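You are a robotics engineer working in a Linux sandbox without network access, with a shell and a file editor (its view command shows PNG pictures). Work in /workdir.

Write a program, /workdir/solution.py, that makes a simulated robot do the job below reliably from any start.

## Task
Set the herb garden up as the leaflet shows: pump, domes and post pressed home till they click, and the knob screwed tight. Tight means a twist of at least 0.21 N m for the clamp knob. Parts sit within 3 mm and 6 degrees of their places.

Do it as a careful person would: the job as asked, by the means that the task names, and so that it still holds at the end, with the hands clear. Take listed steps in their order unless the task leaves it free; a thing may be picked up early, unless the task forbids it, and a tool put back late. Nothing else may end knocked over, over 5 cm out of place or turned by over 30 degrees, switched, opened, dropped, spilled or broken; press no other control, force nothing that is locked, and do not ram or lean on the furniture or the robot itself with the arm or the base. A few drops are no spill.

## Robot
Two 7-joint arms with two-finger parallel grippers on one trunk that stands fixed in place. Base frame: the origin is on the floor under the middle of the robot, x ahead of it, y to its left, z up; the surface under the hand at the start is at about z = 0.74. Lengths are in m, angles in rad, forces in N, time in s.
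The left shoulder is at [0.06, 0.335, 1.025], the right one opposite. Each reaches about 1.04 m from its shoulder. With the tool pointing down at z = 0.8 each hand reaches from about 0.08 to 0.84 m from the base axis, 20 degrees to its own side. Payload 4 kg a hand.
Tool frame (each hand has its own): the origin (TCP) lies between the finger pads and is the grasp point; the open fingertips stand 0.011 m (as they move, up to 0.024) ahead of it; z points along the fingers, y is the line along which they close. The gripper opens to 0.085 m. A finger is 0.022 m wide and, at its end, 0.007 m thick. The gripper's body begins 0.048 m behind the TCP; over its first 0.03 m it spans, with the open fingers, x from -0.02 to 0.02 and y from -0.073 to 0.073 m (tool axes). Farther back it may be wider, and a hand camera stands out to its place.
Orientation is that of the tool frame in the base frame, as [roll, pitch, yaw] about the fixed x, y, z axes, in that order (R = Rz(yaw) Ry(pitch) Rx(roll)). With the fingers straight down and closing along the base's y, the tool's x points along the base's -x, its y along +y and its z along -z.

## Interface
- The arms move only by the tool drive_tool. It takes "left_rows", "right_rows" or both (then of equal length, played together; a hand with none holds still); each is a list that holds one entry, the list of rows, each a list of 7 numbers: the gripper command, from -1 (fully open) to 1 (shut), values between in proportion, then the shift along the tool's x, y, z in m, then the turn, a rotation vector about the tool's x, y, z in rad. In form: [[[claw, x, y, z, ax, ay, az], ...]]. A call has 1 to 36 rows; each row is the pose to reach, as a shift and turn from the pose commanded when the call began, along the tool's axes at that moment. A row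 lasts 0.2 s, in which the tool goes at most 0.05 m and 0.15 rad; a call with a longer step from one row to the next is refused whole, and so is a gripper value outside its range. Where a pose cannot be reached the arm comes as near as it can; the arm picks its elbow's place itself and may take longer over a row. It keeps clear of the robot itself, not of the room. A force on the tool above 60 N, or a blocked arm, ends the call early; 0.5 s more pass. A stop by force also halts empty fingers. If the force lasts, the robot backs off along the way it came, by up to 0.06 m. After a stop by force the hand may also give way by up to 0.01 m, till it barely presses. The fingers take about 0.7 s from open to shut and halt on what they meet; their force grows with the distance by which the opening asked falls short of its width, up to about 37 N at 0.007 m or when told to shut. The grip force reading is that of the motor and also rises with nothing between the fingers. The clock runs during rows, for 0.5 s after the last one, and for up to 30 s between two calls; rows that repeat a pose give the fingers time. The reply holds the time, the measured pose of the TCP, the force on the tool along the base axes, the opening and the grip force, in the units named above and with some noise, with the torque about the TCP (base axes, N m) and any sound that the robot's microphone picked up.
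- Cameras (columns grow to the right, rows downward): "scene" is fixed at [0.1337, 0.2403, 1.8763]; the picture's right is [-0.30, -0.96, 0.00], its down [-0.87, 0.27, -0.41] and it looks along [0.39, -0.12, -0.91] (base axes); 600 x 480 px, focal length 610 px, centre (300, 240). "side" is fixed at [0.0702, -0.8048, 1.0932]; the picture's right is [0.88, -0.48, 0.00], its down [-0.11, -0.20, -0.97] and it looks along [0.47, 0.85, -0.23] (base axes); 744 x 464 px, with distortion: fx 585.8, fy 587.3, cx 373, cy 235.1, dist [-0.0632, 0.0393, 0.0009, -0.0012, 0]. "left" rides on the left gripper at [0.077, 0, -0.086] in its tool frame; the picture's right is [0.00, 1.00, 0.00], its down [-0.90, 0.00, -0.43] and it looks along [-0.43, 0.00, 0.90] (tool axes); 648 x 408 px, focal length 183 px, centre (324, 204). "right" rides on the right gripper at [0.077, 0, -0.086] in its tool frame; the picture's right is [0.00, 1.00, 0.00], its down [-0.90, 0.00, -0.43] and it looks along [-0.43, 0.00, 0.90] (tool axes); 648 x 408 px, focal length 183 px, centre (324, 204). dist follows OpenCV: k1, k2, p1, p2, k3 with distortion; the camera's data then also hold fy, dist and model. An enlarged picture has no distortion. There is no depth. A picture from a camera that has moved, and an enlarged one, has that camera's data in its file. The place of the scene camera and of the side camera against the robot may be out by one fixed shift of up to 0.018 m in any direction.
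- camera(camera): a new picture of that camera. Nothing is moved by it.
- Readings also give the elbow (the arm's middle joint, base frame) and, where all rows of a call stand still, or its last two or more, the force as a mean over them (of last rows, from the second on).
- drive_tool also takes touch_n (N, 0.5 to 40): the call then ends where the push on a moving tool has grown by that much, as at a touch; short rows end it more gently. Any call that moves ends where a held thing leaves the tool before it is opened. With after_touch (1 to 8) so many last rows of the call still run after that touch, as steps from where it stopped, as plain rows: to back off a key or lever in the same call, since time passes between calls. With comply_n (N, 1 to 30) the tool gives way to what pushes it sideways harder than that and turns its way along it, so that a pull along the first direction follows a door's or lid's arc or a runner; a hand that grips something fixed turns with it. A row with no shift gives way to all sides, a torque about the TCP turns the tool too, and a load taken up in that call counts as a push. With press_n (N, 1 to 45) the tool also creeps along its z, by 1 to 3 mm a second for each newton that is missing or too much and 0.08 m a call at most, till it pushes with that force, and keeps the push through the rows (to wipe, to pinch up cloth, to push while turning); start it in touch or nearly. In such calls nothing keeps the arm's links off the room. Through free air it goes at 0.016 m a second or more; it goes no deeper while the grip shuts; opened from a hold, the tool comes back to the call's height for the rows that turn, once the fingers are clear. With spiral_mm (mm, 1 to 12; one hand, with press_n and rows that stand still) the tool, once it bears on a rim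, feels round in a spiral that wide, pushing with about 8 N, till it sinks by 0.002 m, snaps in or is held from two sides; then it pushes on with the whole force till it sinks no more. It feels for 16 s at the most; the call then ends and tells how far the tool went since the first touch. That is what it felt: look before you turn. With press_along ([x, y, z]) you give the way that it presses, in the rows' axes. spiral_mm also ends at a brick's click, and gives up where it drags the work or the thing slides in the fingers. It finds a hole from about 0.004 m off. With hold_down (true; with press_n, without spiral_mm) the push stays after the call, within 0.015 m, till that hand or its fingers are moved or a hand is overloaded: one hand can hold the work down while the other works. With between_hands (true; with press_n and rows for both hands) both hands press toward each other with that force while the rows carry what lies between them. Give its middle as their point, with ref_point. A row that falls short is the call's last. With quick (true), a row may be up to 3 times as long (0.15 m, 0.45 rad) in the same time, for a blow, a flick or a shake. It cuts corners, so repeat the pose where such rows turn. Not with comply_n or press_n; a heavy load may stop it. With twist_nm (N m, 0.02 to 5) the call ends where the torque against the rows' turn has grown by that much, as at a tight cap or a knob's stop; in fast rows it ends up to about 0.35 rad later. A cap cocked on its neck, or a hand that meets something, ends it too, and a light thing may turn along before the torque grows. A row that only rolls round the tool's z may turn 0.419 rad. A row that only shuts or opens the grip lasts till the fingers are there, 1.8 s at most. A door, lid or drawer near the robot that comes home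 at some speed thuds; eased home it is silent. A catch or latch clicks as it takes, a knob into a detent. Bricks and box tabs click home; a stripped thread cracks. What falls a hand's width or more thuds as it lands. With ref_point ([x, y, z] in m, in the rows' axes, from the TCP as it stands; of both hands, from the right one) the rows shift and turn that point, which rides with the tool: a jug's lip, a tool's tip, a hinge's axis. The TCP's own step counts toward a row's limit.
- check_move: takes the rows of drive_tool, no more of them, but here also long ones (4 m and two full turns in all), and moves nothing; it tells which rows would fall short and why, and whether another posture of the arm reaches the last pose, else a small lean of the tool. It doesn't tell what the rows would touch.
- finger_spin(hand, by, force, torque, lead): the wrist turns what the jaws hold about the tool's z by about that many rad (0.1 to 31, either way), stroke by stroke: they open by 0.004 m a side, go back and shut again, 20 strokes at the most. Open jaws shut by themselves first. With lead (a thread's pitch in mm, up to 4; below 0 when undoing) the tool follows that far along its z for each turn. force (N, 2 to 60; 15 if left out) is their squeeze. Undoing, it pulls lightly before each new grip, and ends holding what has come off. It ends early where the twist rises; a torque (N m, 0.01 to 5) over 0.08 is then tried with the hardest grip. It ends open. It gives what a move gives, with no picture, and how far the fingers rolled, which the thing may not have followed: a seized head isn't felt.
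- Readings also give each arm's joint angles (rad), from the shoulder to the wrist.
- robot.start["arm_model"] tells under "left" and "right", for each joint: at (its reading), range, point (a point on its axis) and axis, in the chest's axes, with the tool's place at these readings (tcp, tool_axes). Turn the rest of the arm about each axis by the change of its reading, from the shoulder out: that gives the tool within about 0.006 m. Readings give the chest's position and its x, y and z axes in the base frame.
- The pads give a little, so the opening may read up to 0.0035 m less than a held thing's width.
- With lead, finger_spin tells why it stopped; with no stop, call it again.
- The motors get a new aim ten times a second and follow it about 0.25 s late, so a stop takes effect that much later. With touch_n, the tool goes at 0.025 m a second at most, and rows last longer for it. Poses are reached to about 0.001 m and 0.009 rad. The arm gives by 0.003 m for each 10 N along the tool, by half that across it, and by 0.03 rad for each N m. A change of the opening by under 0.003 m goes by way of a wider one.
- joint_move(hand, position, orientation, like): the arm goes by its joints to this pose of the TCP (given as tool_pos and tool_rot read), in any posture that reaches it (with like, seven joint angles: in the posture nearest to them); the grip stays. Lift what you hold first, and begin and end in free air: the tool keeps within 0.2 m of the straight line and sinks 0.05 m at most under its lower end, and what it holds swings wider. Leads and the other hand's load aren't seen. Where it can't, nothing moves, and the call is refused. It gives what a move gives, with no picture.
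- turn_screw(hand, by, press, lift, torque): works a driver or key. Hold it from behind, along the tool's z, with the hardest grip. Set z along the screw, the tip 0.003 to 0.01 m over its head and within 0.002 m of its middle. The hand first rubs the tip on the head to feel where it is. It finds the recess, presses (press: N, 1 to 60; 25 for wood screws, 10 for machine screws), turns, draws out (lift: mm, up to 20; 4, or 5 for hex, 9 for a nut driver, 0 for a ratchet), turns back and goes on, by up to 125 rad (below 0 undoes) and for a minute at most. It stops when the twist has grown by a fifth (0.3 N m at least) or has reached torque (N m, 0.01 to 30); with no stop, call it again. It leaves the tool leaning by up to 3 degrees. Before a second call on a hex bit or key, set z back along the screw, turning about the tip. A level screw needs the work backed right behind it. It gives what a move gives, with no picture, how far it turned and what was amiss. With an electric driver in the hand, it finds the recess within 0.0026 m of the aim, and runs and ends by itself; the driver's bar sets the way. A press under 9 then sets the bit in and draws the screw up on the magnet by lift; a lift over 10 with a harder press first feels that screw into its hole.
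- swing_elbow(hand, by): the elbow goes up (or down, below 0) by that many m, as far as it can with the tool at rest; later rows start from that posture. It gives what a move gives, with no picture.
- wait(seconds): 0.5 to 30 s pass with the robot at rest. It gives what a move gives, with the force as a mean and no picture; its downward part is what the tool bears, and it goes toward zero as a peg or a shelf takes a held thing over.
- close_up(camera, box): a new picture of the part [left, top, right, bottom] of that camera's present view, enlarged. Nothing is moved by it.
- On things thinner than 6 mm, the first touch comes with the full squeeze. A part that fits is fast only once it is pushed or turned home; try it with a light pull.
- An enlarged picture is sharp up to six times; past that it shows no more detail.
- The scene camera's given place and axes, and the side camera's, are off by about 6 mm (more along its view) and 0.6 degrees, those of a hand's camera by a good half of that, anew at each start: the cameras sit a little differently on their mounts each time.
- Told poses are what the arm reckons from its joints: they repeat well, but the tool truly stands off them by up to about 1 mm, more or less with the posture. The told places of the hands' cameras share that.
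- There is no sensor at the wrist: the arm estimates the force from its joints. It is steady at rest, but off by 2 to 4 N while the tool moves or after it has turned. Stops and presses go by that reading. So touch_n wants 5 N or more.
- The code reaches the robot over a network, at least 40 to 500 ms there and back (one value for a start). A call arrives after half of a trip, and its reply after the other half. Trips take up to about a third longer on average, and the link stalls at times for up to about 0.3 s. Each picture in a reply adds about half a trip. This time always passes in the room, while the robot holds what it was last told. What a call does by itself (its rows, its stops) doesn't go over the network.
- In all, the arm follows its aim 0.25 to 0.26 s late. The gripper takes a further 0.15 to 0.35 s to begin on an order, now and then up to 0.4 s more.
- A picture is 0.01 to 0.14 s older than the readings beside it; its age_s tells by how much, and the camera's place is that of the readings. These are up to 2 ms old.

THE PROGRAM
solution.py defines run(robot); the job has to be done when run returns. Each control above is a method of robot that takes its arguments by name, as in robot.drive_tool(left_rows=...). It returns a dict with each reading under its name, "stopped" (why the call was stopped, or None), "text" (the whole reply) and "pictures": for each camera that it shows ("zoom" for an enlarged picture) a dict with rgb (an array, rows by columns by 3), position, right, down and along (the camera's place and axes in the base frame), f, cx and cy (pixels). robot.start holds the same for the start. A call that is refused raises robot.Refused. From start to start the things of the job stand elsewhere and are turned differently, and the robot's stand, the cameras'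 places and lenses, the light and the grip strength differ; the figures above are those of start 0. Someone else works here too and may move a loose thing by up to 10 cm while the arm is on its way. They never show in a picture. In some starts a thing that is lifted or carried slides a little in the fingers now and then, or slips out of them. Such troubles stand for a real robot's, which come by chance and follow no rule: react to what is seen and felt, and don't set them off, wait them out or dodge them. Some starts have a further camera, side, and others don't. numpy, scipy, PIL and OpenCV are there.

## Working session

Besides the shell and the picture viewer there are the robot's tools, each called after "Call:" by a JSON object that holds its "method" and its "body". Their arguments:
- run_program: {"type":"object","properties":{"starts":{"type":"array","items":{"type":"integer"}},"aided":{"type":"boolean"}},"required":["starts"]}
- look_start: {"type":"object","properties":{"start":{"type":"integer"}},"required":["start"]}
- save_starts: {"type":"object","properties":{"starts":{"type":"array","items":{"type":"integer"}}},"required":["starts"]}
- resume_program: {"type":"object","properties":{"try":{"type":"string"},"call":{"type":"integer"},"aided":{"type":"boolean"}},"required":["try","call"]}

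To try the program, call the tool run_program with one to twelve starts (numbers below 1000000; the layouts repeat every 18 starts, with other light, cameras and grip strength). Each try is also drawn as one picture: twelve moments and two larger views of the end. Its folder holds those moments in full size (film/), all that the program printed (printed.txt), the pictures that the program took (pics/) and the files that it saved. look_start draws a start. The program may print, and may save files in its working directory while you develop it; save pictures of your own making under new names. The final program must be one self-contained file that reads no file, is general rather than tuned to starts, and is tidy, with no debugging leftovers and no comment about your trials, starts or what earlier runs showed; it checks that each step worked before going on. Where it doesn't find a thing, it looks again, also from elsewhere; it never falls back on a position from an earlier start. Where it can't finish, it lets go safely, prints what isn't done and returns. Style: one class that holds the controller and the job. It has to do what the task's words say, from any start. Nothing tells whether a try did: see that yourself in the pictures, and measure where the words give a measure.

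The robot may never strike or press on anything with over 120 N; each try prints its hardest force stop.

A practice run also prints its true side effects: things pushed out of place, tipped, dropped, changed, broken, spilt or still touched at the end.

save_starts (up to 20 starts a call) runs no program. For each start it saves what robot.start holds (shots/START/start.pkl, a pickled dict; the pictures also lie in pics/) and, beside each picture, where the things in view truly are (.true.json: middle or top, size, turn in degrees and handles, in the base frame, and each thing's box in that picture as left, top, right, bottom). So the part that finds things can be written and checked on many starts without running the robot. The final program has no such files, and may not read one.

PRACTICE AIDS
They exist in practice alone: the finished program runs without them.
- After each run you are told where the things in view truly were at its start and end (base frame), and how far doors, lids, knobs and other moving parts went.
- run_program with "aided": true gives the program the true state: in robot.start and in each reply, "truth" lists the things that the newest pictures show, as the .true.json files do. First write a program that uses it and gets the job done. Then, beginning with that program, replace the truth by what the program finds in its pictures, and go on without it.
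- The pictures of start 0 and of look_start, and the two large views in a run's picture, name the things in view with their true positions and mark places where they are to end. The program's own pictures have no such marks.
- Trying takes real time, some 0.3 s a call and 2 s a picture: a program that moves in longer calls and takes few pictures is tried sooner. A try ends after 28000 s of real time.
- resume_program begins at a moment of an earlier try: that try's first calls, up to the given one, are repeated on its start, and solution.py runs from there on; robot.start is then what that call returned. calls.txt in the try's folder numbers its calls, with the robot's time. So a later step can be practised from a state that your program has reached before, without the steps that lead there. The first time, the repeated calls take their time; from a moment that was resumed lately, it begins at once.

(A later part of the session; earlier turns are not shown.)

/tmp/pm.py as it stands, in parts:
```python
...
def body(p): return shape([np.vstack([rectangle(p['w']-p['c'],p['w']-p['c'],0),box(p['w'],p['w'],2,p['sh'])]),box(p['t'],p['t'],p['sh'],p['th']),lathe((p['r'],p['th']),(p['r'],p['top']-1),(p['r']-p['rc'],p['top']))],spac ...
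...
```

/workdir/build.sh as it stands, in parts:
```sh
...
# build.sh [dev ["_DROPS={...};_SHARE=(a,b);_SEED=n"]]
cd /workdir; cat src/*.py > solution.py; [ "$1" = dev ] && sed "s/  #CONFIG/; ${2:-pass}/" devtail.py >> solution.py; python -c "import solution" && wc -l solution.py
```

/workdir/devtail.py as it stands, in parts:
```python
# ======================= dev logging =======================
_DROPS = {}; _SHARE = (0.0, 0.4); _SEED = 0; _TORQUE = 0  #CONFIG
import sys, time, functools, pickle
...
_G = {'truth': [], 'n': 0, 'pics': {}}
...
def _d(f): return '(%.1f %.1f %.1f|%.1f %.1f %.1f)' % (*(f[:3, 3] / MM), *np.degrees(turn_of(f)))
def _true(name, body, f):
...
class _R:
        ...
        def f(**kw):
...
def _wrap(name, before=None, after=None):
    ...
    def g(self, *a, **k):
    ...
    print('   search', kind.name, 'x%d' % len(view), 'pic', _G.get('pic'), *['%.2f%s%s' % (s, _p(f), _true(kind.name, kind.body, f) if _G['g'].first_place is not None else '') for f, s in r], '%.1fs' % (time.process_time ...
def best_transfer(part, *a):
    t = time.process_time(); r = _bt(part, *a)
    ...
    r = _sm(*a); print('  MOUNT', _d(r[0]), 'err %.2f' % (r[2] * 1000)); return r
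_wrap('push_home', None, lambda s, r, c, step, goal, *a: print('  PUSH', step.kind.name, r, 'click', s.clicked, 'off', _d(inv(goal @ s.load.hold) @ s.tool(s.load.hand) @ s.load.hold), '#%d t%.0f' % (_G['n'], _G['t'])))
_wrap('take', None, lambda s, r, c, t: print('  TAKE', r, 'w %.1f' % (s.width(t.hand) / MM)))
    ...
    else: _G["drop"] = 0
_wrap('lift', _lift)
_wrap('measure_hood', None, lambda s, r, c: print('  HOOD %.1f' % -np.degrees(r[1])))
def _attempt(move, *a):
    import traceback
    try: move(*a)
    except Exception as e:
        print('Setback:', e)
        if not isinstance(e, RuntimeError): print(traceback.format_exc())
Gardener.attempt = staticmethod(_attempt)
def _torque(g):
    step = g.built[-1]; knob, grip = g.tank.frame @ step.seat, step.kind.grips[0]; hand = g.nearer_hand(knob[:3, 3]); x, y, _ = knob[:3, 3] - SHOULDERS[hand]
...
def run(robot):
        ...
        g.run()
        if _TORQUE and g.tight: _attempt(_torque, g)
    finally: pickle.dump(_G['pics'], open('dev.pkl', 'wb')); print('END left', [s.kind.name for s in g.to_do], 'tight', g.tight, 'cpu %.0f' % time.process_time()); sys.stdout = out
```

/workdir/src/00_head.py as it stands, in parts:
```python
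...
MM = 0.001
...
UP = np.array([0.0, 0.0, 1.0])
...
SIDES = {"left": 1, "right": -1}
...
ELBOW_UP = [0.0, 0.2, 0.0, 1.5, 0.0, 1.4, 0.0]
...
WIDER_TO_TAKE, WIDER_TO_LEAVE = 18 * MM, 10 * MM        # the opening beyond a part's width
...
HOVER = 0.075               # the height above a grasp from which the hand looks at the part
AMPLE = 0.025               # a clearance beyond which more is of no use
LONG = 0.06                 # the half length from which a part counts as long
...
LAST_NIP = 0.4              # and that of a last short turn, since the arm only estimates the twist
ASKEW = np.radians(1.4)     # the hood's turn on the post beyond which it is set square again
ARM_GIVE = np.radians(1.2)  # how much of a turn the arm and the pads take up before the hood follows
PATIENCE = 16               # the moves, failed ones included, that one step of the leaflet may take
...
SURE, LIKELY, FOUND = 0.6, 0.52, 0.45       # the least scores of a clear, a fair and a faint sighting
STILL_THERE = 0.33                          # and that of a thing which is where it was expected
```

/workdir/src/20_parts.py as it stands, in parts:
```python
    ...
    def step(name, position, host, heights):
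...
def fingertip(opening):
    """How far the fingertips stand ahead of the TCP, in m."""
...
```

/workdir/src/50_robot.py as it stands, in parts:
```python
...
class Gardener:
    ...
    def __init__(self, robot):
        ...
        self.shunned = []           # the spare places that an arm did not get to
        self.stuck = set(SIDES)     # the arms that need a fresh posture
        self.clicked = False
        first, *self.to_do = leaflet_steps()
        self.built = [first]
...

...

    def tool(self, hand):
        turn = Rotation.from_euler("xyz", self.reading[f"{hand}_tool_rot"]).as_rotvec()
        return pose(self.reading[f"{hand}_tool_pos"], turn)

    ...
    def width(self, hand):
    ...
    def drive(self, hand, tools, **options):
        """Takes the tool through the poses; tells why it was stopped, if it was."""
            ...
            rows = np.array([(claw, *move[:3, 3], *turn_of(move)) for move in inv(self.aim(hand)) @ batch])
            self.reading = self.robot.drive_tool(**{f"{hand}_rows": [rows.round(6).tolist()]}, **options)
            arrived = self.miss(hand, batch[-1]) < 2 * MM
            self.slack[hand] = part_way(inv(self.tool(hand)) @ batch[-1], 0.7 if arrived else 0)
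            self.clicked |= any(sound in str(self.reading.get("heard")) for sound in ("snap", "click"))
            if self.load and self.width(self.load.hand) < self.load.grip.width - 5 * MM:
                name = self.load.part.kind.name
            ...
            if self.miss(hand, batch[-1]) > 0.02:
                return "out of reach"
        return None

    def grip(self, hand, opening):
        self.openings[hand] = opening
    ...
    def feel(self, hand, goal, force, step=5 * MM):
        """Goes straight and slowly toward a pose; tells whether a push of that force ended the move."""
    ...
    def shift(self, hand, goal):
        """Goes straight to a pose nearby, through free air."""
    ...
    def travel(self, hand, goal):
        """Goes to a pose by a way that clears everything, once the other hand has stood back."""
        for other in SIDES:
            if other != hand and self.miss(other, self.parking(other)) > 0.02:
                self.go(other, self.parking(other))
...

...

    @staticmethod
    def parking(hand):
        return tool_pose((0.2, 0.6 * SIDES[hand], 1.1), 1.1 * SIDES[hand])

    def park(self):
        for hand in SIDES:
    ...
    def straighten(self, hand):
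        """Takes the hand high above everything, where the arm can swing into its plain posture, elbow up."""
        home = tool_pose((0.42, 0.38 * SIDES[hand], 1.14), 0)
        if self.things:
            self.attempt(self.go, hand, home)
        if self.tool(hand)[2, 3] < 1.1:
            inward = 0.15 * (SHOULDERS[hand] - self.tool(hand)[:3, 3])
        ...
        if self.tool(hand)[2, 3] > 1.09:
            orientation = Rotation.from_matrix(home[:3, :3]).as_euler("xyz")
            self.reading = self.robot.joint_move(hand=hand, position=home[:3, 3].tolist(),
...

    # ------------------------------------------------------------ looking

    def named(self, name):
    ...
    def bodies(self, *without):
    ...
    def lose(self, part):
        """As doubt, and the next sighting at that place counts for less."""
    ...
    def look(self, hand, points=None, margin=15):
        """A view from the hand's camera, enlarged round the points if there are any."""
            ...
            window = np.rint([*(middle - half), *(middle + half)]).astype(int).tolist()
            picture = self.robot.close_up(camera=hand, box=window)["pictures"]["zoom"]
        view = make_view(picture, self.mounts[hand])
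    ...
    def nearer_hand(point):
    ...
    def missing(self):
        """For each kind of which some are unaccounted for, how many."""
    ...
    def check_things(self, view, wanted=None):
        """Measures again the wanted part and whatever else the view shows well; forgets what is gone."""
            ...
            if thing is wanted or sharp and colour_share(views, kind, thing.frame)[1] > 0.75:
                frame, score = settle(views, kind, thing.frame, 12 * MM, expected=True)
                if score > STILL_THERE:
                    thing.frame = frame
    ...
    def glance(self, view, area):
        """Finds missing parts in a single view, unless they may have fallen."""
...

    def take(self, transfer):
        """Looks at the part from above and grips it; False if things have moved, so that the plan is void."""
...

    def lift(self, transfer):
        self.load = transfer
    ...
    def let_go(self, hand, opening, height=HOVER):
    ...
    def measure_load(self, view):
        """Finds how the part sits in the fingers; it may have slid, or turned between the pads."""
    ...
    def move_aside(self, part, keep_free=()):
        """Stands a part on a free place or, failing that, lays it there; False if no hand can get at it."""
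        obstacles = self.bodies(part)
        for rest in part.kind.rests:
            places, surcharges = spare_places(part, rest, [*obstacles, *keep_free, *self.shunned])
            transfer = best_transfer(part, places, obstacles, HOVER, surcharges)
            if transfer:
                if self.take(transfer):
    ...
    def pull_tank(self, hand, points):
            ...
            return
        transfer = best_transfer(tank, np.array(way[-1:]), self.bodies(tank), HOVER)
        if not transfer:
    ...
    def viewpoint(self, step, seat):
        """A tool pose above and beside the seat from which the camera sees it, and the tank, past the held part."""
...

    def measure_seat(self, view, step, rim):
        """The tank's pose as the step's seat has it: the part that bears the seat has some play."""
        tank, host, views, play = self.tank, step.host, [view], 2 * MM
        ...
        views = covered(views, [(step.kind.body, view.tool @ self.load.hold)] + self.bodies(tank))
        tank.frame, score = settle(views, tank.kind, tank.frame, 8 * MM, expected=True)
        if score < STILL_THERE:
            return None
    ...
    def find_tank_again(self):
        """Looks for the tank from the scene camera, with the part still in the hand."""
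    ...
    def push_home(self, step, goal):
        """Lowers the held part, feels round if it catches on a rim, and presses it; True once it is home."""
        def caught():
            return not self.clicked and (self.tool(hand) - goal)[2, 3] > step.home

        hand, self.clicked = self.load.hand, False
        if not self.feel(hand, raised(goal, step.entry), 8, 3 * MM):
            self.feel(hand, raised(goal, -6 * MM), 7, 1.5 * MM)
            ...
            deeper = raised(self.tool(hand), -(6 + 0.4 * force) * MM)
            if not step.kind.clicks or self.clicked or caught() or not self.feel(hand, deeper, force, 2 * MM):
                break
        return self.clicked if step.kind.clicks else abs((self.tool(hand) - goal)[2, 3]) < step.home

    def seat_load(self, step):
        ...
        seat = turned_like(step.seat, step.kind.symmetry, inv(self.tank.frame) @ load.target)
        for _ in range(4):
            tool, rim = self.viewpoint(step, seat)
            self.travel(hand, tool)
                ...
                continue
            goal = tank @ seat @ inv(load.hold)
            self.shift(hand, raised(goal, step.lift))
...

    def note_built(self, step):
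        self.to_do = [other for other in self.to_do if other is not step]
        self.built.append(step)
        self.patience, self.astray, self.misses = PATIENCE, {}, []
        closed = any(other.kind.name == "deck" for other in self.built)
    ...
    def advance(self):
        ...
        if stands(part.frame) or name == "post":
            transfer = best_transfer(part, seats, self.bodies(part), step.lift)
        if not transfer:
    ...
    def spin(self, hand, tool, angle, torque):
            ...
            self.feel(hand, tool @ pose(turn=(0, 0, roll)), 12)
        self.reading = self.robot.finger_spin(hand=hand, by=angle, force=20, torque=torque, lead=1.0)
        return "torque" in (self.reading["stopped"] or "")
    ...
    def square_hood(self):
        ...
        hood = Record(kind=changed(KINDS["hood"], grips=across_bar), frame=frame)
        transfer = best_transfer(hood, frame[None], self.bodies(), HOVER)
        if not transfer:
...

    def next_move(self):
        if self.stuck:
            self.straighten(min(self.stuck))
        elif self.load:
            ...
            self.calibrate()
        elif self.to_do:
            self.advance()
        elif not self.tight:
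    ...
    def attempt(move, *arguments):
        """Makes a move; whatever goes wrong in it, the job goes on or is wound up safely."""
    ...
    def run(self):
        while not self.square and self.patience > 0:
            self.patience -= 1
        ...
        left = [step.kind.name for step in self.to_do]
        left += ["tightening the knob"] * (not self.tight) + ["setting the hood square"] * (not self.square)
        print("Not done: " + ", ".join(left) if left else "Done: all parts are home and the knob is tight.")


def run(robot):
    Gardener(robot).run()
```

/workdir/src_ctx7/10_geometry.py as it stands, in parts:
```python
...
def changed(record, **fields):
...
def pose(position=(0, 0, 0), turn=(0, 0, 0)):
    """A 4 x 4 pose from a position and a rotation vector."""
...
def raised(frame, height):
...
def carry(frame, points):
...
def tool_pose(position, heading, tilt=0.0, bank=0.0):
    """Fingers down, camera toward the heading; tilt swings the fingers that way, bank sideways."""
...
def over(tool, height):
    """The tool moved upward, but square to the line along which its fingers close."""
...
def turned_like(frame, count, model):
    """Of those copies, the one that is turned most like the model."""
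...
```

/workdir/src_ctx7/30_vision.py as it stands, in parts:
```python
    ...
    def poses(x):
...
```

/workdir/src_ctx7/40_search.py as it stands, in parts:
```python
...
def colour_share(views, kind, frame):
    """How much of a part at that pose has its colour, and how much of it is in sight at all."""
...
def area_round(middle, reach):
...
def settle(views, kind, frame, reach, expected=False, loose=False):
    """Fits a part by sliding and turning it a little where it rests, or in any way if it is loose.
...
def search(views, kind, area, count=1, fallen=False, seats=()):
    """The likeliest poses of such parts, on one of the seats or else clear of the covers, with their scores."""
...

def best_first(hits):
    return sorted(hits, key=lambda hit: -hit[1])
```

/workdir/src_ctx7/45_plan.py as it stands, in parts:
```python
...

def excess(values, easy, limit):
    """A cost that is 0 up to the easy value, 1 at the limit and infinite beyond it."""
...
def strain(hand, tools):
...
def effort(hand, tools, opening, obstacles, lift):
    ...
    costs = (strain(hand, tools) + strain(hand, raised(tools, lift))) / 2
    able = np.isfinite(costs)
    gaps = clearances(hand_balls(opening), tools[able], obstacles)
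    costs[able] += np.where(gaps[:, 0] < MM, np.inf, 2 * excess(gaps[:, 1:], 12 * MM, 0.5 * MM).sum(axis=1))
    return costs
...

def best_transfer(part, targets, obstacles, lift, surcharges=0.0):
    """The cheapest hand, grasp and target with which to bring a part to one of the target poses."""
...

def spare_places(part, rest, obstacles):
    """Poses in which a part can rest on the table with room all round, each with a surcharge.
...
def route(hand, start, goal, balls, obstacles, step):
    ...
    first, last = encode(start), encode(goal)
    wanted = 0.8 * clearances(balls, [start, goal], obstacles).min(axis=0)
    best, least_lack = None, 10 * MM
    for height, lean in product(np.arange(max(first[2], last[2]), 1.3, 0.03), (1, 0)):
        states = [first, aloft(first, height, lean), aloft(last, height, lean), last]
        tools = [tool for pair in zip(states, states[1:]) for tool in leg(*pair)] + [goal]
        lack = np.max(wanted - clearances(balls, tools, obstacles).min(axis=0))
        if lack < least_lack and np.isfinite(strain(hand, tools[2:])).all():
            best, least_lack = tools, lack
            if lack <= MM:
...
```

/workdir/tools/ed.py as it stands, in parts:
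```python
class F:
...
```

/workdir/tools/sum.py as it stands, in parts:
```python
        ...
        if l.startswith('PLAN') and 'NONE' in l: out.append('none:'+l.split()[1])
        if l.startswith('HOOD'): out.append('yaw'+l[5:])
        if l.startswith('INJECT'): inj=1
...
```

```bash
cd /workdir && python - <<'E'
import sys; sys.path.insert(0,'tools')
from ed import F
with F('src/00_head.py') as f:
    f.rep("ASKEW = np.radians(1.4) ","ASKEW = np.radians(1.0) ")
    f.rep("ARM_GIVE = np.radians(1.2)","ARM_GIVE = np.radians(0.8)")
    f.rep("""STILL_THERE = 0.33                          # and that of a thing which is where it was expected
""","""STILL_THERE = 0.33                          # that of a thing which is where it was expected
BEYOND_DOUBT = 0.78                         # and one that no thing reaches away from its true place
""")
with F('src/40_search.py') as f:
    f.rep('''def best_first(hits):''','''def follow(views, kind, frame, reach):
    """Fits a thing where it is expected. A long one that was moved still fits there in part, so it is sought nearby."""
    frame, score = settle(views, kind, frame, reach, expected=True)
    lengths = kind.body.half * (1 - np.abs(frame[2, :3]))
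    if lengths.max() < LONG or score > BEYOND_DOUBT:
        return frame, score
    hits = [settle(views[:1], kind, frame @ pose(slide * np.eye(3)[lengths.argmax()]), 16 * MM, expected=True)
            for slide in np.array([-85, -55, -25, 25, 55, 85]) * MM]
    hits = best_first(hits)[:1] + search(views[:1], kind, area_round(carry(frame, kind.body.middle), 0.12))
    elsewhere, rival = best_first([settle(views, kind, turned_like(guess, 2, frame), reach, expected=True)
                                   for guess, _ in hits])[0]
    return (elsewhere, rival) if rival > max(score + 0.04, SURE) else (frame, score)


def best_first(hits):''')
with F('src/45_plan.py') as f:
    f.rep('''def excess(values, easy, limit):''','''def home(hand):
    return tool_pose((0.42, 0.38 * SIDES[hand], 1.14), 0)


def parking(hand):
    return tool_pose((0.2, 0.6 * SIDES[hand], 1.1), 1.1 * SIDES[hand])


def excess(values, easy, limit):''')
    f.rep('''    able = np.isfinite(costs)
    gaps = clearances(hand_balls(opening), tools[able], obstacles)
''','''    able, balls = np.isfinite(costs), hand_balls(opening)
    gaps = np.min([clearances(balls, raised(tools[able], height), obstacles)
                   for height in np.linspace(0, lift + AMPLE, 4)], axis=0)
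''')
    f.span('''def best_transfer(''','''def spare_places(''','''def passable(transfer, obstacles, lift):
    """Whether the hand finds a free way to the part, and another from there to the target."""
    hand, part = transfer.hand, transfer.part
    start, goal = over(part.frame @ transfer.grasp, HOVER), raised(transfer.target @ inv(transfer.hold), lift)
    everything = [(part.kind.body, part.frame), *obstacles]
    return (route(hand, home(hand), start, hand_balls(transfer.opening), everything, 0.04)
            and route(hand, start, goal, hand_balls(transfer.grip.width, transfer), obstacles, 0.04))


def best_transfer(part, targets, obstacles, lift, surcharges, failed):
    """The cheapest hand, grasp and target with which to bring a part to one of the target poses.

    A grasp costs more for each of the failed tool poses that it resembles.
    """
    options, best = [], None
    for grip in part.kind.grips:
        ways = grasps(part, grip)
        tools = np.reshape([part.frame @ way.grasp for way in ways], (-1, 4, 4))
        repeats = sum(norm((tools - tool) * (1, 1, 1, 20), axis=(1, 2)) < 0.8 for tool in failed)
        openings = grip.width + np.array([WIDER_TO_TAKE, WIDER_TO_LEAVE])
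        for hand in SIDES:
            costs = [effort(hand, tools, opening, obstacles, HOVER) + 2 * repeats for opening in openings]
            options += [changed(way, hand=hand, opening=openings[pair.argmin()], cost=way.cost + pair.min())
                        for way, pair in zip(ways, np.transpose(costs) + (0, 2)) if np.isfinite(pair.min())]
    for option in sorted(options, key=lambda option: option.cost):
        if best and option.cost + np.min(surcharges) >= best.cost:
            break
        tools, opening = targets @ inv(option.hold), option.grip.width + WIDER_TO_LEAVE
        costs = option.cost + surcharges + effort(option.hand, tools, opening, obstacles, lift)
        transfer = changed(option, target=targets[costs.argmin()], cost=costs.min())
        if transfer.cost < (best.cost if best else np.inf) and passable(transfer, obstacles, lift):
            best = transfer
    return best


''')
    f.span('''    wanted = 0.8 * clearances(balls, [start, goal]''','''        states = [first, aloft''','''    at_start, at_goal = clearances(balls, [start, goal], obstacles)
    if at_goal.min() < -2 * MM:
        return None
    wanted, (low, high) = 0.8 * np.minimum(at_start, at_goal), sorted([first[2], last[2]])
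    best, least_lack = None, 10 * MM
    for height, lean in product([*np.arange(high, 1.3, 0.03), *np.arange(high - 0.04, low, -0.04)], (1, 0)):
''')
    f.rep('''        lack = np.max(wanted - clearances(balls, tools, obstacles).min(axis=0))
        if lack < least_lack and np.isfinite(strain(hand, tools[2:])).all():
''','''        gaps = clearances(balls, tools, obstacles).min(axis=0)
        lack, touches = np.max(wanted - gaps), np.any(gaps < np.minimum(at_start, 0) - 2 * MM)
        if lack < least_lack and not touches and np.isfinite(strain(hand, tools[2:])).all():
''')
    f.rep('''    if at_goal.min() < -2 * MM:
        return None
''','')
with F('src/50_robot.py') as f:
    f.rep('''        self.stuck = set(SIDES)     # the arms that need a fresh posture
        self.clicked = False
''','''        self.failed = []            # the tool poses at which a grasp came to nothing
        self.stuck = set(SIDES)     # the arms that need a fresh posture
        self.latched = 0            # the catches heard to take, less those heard to let go
''')
    f.rep('''    def tool(self, hand):
''','''    def call(self, control, **arguments):
        """Uses one of the robot's controls, and listens."""
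        reply = getattr(self.robot, control)(**arguments)
        heard = str(reply.get("heard"))
        self.latched += heard.count("snap") + heard.count("click") - heard.count("pop")
        return reply

    def tool(self, hand):
''')
    f.rep('''self.robot.drive_tool(**{''','''self.call("drive_tool", **{''')
    f.rep('''            self.clicked |= any(sound in str(self.reading.get("heard")) for sound in ("snap", "click"))
''','')
    f.rep('''                return "out of reach"
''','''                return "out of reach"
            if not options and norm(self.reading[f"{hand}_contact_force"]) > 18:
                return "something is in the way"
''')
    f.span('''    @staticmethod
    def parking(hand):''','''    def park(self):''','')
    f.s=f.s.replace('self.parking(','parking(')
    f.rep('''        home = tool_pose((0.42, 0.38 * SIDES[hand], 1.14), 0)
        if self.things:
            self.attempt(self.go, hand, home)
''','''        if self.things:
            self.attempt(self.go, hand, home(hand))
''')
    f.span('''            orientation = Rotation.from_matrix(home[:3, :3])''','''
    # ------------------------------------------------------------ looking''','''            orientation = Rotation.from_matrix(home(hand)[:3, :3]).as_euler("xyz")
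            self.reading = self.call("joint_move", hand=hand, position=home(hand)[:3, 3].tolist(),
                                     orientation=orientation.tolist(), like=ELBOW_UP)
''')
    for c in ('camera','close_up','finger_spin'): f.s=f.s.replace(f'self.robot.{c}(',f'self.call("{c}", ')
    f.rep('''                frame, score = settle(views, kind, thing.frame, 12 * MM, expected=True)
                if score > STILL_THERE:''','''                frame, score = follow(views, kind, thing.frame, 12 * MM)
                if score > (FOUND if kind.body.half[X] > LONG else STILL_THERE):''')
    f.span('''    def take(self, transfer):''','''    def lift(self, transfer):''','''    def plan(self, part, targets, lift=HOVER, surcharges=0.0):
        return best_transfer(part, np.array(targets), self.bodies(part), lift, surcharges, self.failed)

    def take(self, transfer):
        """Looks at the part from above and grips it; False if things have moved, so that the plan is void."""
        hand, part = transfer.hand, transfer.part
        planned = [(thing, thing.frame) for thing in (part, self.tank)]
        self.openings[hand] = transfer.opening
        self.failed.append(part.frame @ transfer.grasp)
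        self.travel(hand, over(part.frame @ transfer.grasp, HOVER))
        view = self.look(hand)
        self.check_things(view, part)
        if self.missing() or any(norm((thing.frame - frame)[:3, 3]) > 6 * MM for thing, frame in planned):
            self.glance(view, area_round(self.failed.pop()[:3, 3], 0.2))
            return False
        goal = part.frame @ transfer.grasp
        self.shift(hand, over(goal, HOVER - 10 * MM))
        blocked = self.feel(hand, over(goal, 5 * MM), 12) or self.feel(hand, goal, 12, 2 * MM)
        if not blocked:
            self.grip(hand, 0)
        if blocked or abs(self.width(hand) - transfer.grip.width) > 3.5 * MM:
            self.lose(part)
            self.let_go(hand, transfer.opening)
            raise RuntimeError(f"the fingers did not get hold of the {part.kind.name}")
        self.failed.pop()
        return True

''')
    f.rep('''        obstacles = self.bodies(part)
        for rest in part.kind.rests:
            places, surcharges = spare_places(part, rest, [*obstacles, *keep_free, *self.shunned])
            transfer = best_transfer(part, places, obstacles, HOVER, surcharges)
''','''        for rest in part.kind.rests:
            places, surcharges = spare_places(part, rest, [*self.bodies(part), *keep_free, *self.shunned])
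            transfer = self.plan(part, places, HOVER, surcharges)
''')
    f.rep("best_transfer(tank, np.array(way[-1:]), self.bodies(tank), HOVER)","self.plan(tank, way[-1:])")
    f.rep("best_transfer(part, seats, self.bodies(part), step.lift)","self.plan(part, seats, step.lift)")
    f.rep("best_transfer(hood, frame[None], self.bodies(), HOVER)","self.plan(hood, [frame])")
    f.rep('''    def measure_seat(self, view, step, rim):
        """The tank's pose as the step's seat has it: the part that bears the seat has some play."""''','''    def measure_seat(self, view, step, rim, needed):
        """The tank's pose as the step's seat has it, whose bearer has some play; None without the needed score."""''')
    f.rep('''        tank.frame, score = settle(views, tank.kind, tank.frame, 8 * MM, expected=True)
        if score < STILL_THERE:''','''        tank.frame, score = follow(views, tank.kind, tank.frame, 8 * MM)
        if score < needed:''')
    f.rep('''        def caught():
            return not self.clicked and (self.tool(hand) - goal)[2, 3] > step.home

        hand, self.clicked = self.load.hand, False
''','''        def clicked():
            return self.latched > latched

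        def caught():
            return not clicked() and (self.tool(hand) - goal)[2, 3] > step.home

        hand, latched = self.load.hand, self.latched
''')
    f.rep("or self.clicked or caught()","or clicked() or caught()")
    f.rep('''        return self.clicked if step.kind.clicks else''','''        if clicked():       # a light push stays on, lest the opening fingers tug the part out of its catch
            self.drive(hand, [raised(self.tool(hand), -1.5 * MM)] * 2)
        return clicked() if step.kind.clicks else''')
    f.span('''        for _ in range(4):
            tool, rim = self.viewpoint(step, seat)''','''            goal = tank @ seat @ inv(load.hold)''','''        needed = SURE
        for _ in range(4):
            planned, (tool, rim) = self.tank.frame, self.viewpoint(step, seat)
            self.travel(hand, tool)
            view = self.look(hand, np.vstack([rim, carry(tool @ load.hold, step.kind.body.corners)]), margin=30)
            self.measure_load(view)
            tank = self.measure_seat(view, step, rim, needed)
            if tank is None:
                self.find_tank_again()
                needed = STILL_THERE
            if tank is None or norm((tank - planned)[:3, 3]) > 15 * MM:
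                continue
''')
    f.rep("self.patience, self.astray, self.misses = PATIENCE, {}, []","self.patience, self.astray, self.misses, self.failed = PATIENCE, {}, [], []")
    f.rep('''    def note_built(self, step):''','''    def sprung(self):
        """The built parts with a catch, the latest first, if one of them was heard to spring out of it."""
        steps = [step for step in self.built[::-1] if step.kind.clicks]
        return steps if self.latched < len(steps) else []

    def press_again(self, step):
        """Presses on top of a built part with shut fingers, until it clicks."""
        step.doubts += 1
        above = carry(self.tank.frame @ step.seat, 2 * step.kind.body.middle + 0.025 * UP)
        hand, latched = self.nearer_hand(above), self.latched
        tools = np.array([tool_pose(above, heading, tilt) @ pose(-fingertip(0) * UP)
                          for heading, tilt in product(np.radians(np.arange(0, 360, 15)), np.radians([0, 12, 25]))])
        costs = effort(hand, tools, 0, self.bodies(), HOVER) + 30 * tools[:, 2, 2]
        if np.isinf(costs.min()):
            raise RuntimeError(f"the {step.kind.name} can't be pressed again")
        tool, self.openings[hand] = tools[costs.argmin()], 0
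        self.travel(hand, raised(tool, HOVER))
        self.feel(hand, tool, 12)
        for force in (15, 24):
            if self.latched == latched:
                self.feel(hand, raised(tool, -0.04), force, 2 * MM)
        self.shift(hand, raised(tool, HOVER))

    def note_built(self, step):''')
    f.rep('''    def next_move(self):
        if self.stuck:''','''    def next_move(self):
        sprung = [step for step in self.sprung() if step.doubts < 2]
        if self.stuck:''')
    f.rep('''        elif self.to_do:
''','''        elif sprung:
            self.press_again(sprung[0])
        elif self.to_do:
''')
    f.rep('''        while not self.square and self.patience > 0:''','''        while (not self.square or self.sprung()) and self.patience > 0:''')
    f.rep('''        left += ["tightening the knob"] * (not self.tight) + ["setting the hood square"] * (not self.square)
''','''        left += ["pressing a sprung catch home"] * bool(self.sprung())
        left += ["tightening the knob"] * (not self.tight) + ["setting the hood square"] * (not self.square)
''')
with F('devtail.py') as f:
    f.rep("'click', s.clicked,","'click', s.latched,")
    f.rep('''def best_transfer(part, *a):''','''_follow = follow
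def follow(view, kind, frame, *a):
    t = time.process_time(); _G['hush'] = 1; r = _follow(view, kind, frame, *a); _G['hush'] = 0
    print('   settle', kind.name, 'pic', _G.get('pic'), '%.2f' % r[1], 'col %.2f %.2f' % colour_share(view, kind, r[0]), _d(inv(frame) @ r[0]), _true(kind.name, kind.body, r[0]), '%.1fs' % (time.process_time() - t)); return r
_print = print
def print(*a):
    if not _G.get('hush'): _print(*a)
_wrap('press_again', None, lambda s, r, c, step: print('  AGAIN', step.kind.name, s.latched))
def best_transfer(part, *a):''')
    f.span("def _torque(g):","def run(robot):","")
    f.rep("        if _TORQUE and g.tight: _attempt(_torque, g)\n","")
    f.rep("_TORQUE = 0","_POPS = {}")
    f.rep('''_wrap('lift', _lift)''','''_wrap('lift', _lift)
def _pop(s, r, c, step, goal):
    n, h, k = step.kind.name, s.load.hand, s.latched
    if r and _POPS.get(n, 0) > 0:
        _POPS[n] -= 1; t = s.tool(h)
        for j in range(1, 9):
            s.drive(h, [raised(t, j * MM)] * 3)
            if s.latched < k: break
        print('  POPPED', n, j, k - s.latched)
_wrap('push_home', None, _pop)''')
with F('tools/sum.py') as f:
    f.rep("        if l.startswith('HOOD')","        if 'heard: pop' in l or 'crack' in l: out.append('POP!' if 'pop' in l else 'CRACK!')\n        if l.startswith('AGAIN'): out.append(l)\n        if l.startswith('HOOD')")
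E
./build.sh dev && awk 'length>120{print FILENAME": "FNR}' src/*.py; grep -n "self.robot\.\|self.clicked" src/*.py
```

```text
1912 solution.py
```

```bash
cd /workdir && ls && wc -l src/*.py && cat build.sh && cat devtail.py && ls runs 2>/dev/null | tail -5
```

```text
base0.py
build.sh
dev.py
devtail.py
exp1.py
exp2.py
pics
runs
shots
solution.py
src
src_ctx3
src_ctx4
src_ctx5
src_ctx6
src_ctx7
start0
tools
v
   47 src/00_head.py
  187 src/10_geometry.py
  143 src/20_parts.py
  177 src/30_vision.py
  239 src/40_search.py
  209 src/45_plan.py
  795 src/50_robot.py
 1797 total
#!/bin/sh
# build.sh [dev ["_DROPS={...};_SHARE=(a,b);_SEED=n"]]
cd /workdir; cat src/*.py > solution.py; [ "$1" = dev ] && sed "s/  #CONFIG/; ${2:-pass}/" devtail.py >> solution.py; python -c "import solution" && wc -l solution.py


# ======================= dev logging =======================
_DROPS = {}; _SHARE = (0.0, 0.4); _SEED = 0; _POPS = {}  #CONFIG
import sys, time, functools, pickle
np.set_printoptions(precision=3, suppress=True, linewidth=200)
_G = {'truth': [], 'n': 0, 'pics': {}}
def _p(f): return '[%.1f %.1f %.1f|y%.1f l%.1f]' % (*(f[:3, 3] / MM), np.degrees(yaw_of(f)), np.degrees(np.arccos(np.clip(f[2, 2], -1, 1))))
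def _d(f): return '(%.1f %.1f %.1f|%.1f %.1f %.1f)' % (*(f[:3, 3] / MM), *np.degrees(turn_of(f)))
def _true(name, body, f):
    if name == 'tank': body = TANK
    c = carry(f, body.middle); L = [t for t in _G['truth'] if t['name'].split()[-1] == name]
    if not L: return ''
    t = min(L, key=lambda t: norm(c - t['centre'])); e = (c - t['centre']) / MM; k = KINDS[name].symmetry if name in KINDS else 4
    return ' ERR(%.1f %.1f %.1f%s tilt%s)' % (*e, ' y%.1f' % np.degrees(wrap((yaw_of(f) - np.radians(t['yaw'])) * k) / k) if k < ROUND else '', t['tilt'])
class _R:
    def __init__(s, r): s._r = r; s.start = r.start; s.Refused = r.Refused
    def __getattr__(s, n):
        def f(**kw):
            g = _G['g']
            if n == 'drive_tool' and g.load and _G.get('drop') and 'touch_n' not in kw and len(kw.get(g.load.hand + '_rows', [[]])[0]) > 5:
                _G['drop'] -= 1
                if not _G['drop']:
                    rows = kw[g.load.hand + '_rows'][0]; k = int(_RND.uniform(*_SHARE) * len(rows)); print('  INJECT', g.load.part.kind.name, k, len(rows))
                    op = 1 - 2 * (g.load.grip.width + 0.012) / WIDEST
                    s._r.drive_tool(**{g.load.hand + '_rows': [rows[:k] + [[op] + r[1:] for r in (rows[k:k + 4] + rows[-1:] * 4)[:4]]]}); _G['n'] += 1
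                    for _ in range(2): s._r.drive_tool(**{g.load.hand + '_rows': [[[op] + [0] * 6]]}); _G['n'] += 1
                    kw = {g.load.hand + '_rows': [[[1] + [0] * 6]]}
            r = getattr(s._r, n)(**kw); _G['n'] += 1
            if r.get('pictures'): _G['truth'] = r.get('truth', []); _G['pic'] = _G['n']; g = _G['g']; _G['pics'][_G['n']] = dict(truth=_G['truth'], camera=kw['camera'], mounts=dict(g.mounts), things=[(t.kind.name, t.frame) for t in g.things], widths={h: g.width(h) for h in SIDES}, hold=g.load and g.load.hold, built=[(b.kind.name, b.seat) for b in g.built])
            if 'time' in r: _G['t'] = r['time']
            if n not in ('camera', 'close_up', 'wait'):
                h = kw.get('hand') or [k[:-5] for k in kw if k.endswith('_rows')][0]
                x = [l.replace('the force on the tool changed by as much as was asked', 'TOUCH').split('; the commanded')[0][:250] for l in r['text'].split('\n') if not l.startswith(('left_', 'right_', 'time', 'chest')) and 'joints allow' not in l]
                print('      #%d t%.1f %s %s' % (_G['n'], r['time'], h[0], n[:5]), len(kw.get(h + '_rows', [[]])[0]), kw.get('touch_n', 'SPIRAL' if 'spiral_mm' in kw else ''), r[h + '_tool_pos'], 'F', r[h + '_contact_force'], 'w', r[h + '_grip_width'], *(['T', r[h + '_wrist_torque']] if n == 'finger_spin' else []), 'q', np.round(r[h + '_joint angles'], 1), *x)
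            return r
        return f
def _wrap(name, before=None, after=None):
    fn = getattr(Gardener, name)
    def g(self, *a, **k):
        c = before(self, *a) if before else None
        r = fn(self, *a, **k)
        if after: after(self, r, c, *a)
        return r
    setattr(Gardener, name, g)
_names = {id(v): k for k, v in list(globals().items()) if isinstance(v, Record) and hasattr(v, 'solids')}
_ml = Gardener.measure_load
def _measure_load(s, view):
    _G['quiet'] = 1; _G['scores'] = []; h = s.load.hold; _ml(s, view); _G['quiet'] = 0; k = s.load.part.kind
    print('   load', k.name, 'pic', _G.get('pic'), '%.2f/%.2f' % (_G['scores'][0], max(_G['scores'][1:])), _d(inv(h) @ s.load.hold), _true(k.name, k.body, view.tool @ s.load.hold))
Gardener.measure_load = _measure_load
_fit, _settle, _search, _bt, _sm = fit, settle, search, best_transfer, solve_mount
def fit(views, body, frame, *a, **k):
    r = _fit(views, body, frame, *a, **k); n = _names.get(id(body), 'tank').lower(); _G.setdefault('scores', []).append(r[1])
    if not _G.get('quiet') and n != 'shut_fingers': print('   fit', n, 'pic', _G.get('pic'), '%.2f' % r[1], _d(inv(frame) @ r[0]), _true(n, body, r[0]))
    return r
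def settle(view, kind, frame, *a, **k):
    q = _G.get('quiet'); _G['quiet'] = 1; r = _settle(view, kind, frame, *a, **k); _G['quiet'] = q
    if not q: print('   settle', kind.name, 'pic', _G.get('pic'), '%.2f' % r[1], 'col %.2f %.2f' % colour_share(view, kind, r[0]), _d(inv(frame) @ r[0]), _true(kind.name, kind.body, r[0]))
    return r
def search(view, kind, *a, **k):
    t = time.process_time(); _G['quiet'] = 1; r = _search(view, kind, *a, **k); _G['quiet'] = 0
    print('   search', kind.name, 'x%d' % len(view), 'pic', _G.get('pic'), *['%.2f%s%s' % (s, _p(f), _true(kind.name, kind.body, f) if _G['g'].first_place is not None else '') for f, s in r], '%.1fs' % (time.process_time() - t)); return r
_follow = follow
def follow(view, kind, frame, *a):
    t = time.process_time(); _G['hush'] = 1; r = _follow(view, kind, frame, *a); _G['hush'] = 0
    print('   settle', kind.name, 'pic', _G.get('pic'), '%.2f' % r[1], 'col %.2f %.2f' % colour_share(view, kind, r[0]), _d(inv(frame) @ r[0]), _true(kind.name, kind.body, r[0]), '%.1fs' % (time.process_time() - t)); return r
_print = print
def print(*a):
    if not _G.get('hush'): _print(*a)
_wrap('press_again', None, lambda s, r, c, step: print('  AGAIN', step.kind.name, s.latched))
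def best_transfer(part, *a):
    t = time.process_time(); r = _bt(part, *a)
    if r:
        g = part.frame @ r.grasp; e = r.target @ inv(r.hold)
        print('  PLAN', part.kind.name, _p(part.frame), r.hand, 'grip', r.grip.point / MM, 'head %.0f>%.0f tilt %.0f>%.0f' % tuple(np.degrees([heading_of(g), heading_of(e), np.arcsin(g[2, 0]), np.arcsin(e[2, 0])])), 'to', _p(r.target), 'cost %.1f %.1fs' % (r.cost, time.process_time() - t), '#%d' % _G['n'])
    else: print('  PLAN', part.kind.name, _p(part.frame), 'NONE')
    return r
def solve_mount(*a):
    r = _sm(*a); print('  MOUNT', _d(r[0]), 'err %.2f' % (r[2] * 1000)); return r
_wrap('push_home', None, lambda s, r, c, step, goal, *a: print('  PUSH', step.kind.name, r, 'click', s.latched, 'off', _d(inv(goal @ s.load.hold) @ s.tool(s.load.hand) @ s.load.hold), '#%d t%.0f' % (_G['n'], _G['t'])))
_wrap('take', None, lambda s, r, c, t: print('  TAKE', r, 'w %.1f' % (s.width(t.hand) / MM)))
def _scene(s, r, c):
    if s.first_place is not None:
        print('  TRUTH', s.missing(), *[(t['name'].split()[-1], t['centre'], t['tilt'], t['foot_top_z'][0]) for t in _G['truth'] if t['name'].split()[-1] in s.missing() or t['tilt'] > 4 and 'leaf' not in t['name']])
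_wrap('scene_picture', None, _scene)
def _lift(s, t):
    n = t.part.kind.name
    if _DROPS.get(n, 0) > 0 and stands(t.part.frame) and _G.get('dropped') != len(s.built): _DROPS[n] -= 1; _G["drop"] = 2; _G["dropped"] = len(s.built)
    else: _G["drop"] = 0
_wrap('lift', _lift)
def _pop(s, r, c, step, goal):
    n, h, k = step.kind.name, s.load.hand, s.latched
    if r and _POPS.get(n, 0) > 0:
        _POPS[n] -= 1; t = s.tool(h)
        for j in range(1, 9):
            s.drive(h, [raised(t, j * MM)] * 3)
            if s.latched < k: break
        print('  POPPED', n, j, k - s.latched)
_wrap('push_home', None, _pop)
_wrap('measure_hood', None, lambda s, r, c: print('  HOOD %.1f' % -np.degrees(r[1])))
def _attempt(move, *a):
    import traceback
    try: move(*a)
    except Exception as e:
        print('Setback:', e)
        if not isinstance(e, RuntimeError): print(traceback.format_exc())
Gardener.attempt = staticmethod(_attempt)
def run(robot):
    global _RND; _RND = np.random.default_rng(int(robot.start['left_tool_pos'][0] * 1e4) + _SEED)
    out = sys.stdout; sys.stdout = open('log.txt', 'w', buffering=1)
    g = _G['g'] = Gardener(_R(robot))
    try:
        g.run()
    finally: pickle.dump(_G['pics'], open('dev.pkl', 'wb')); print('END left', [s.kind.name for s in g.to_do], 'tight', g.tight, 'cpu %.0f' % time.process_time()); sys.stdout = out
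034_start59
034_start60
034_start61
034_start62
035_start59
```

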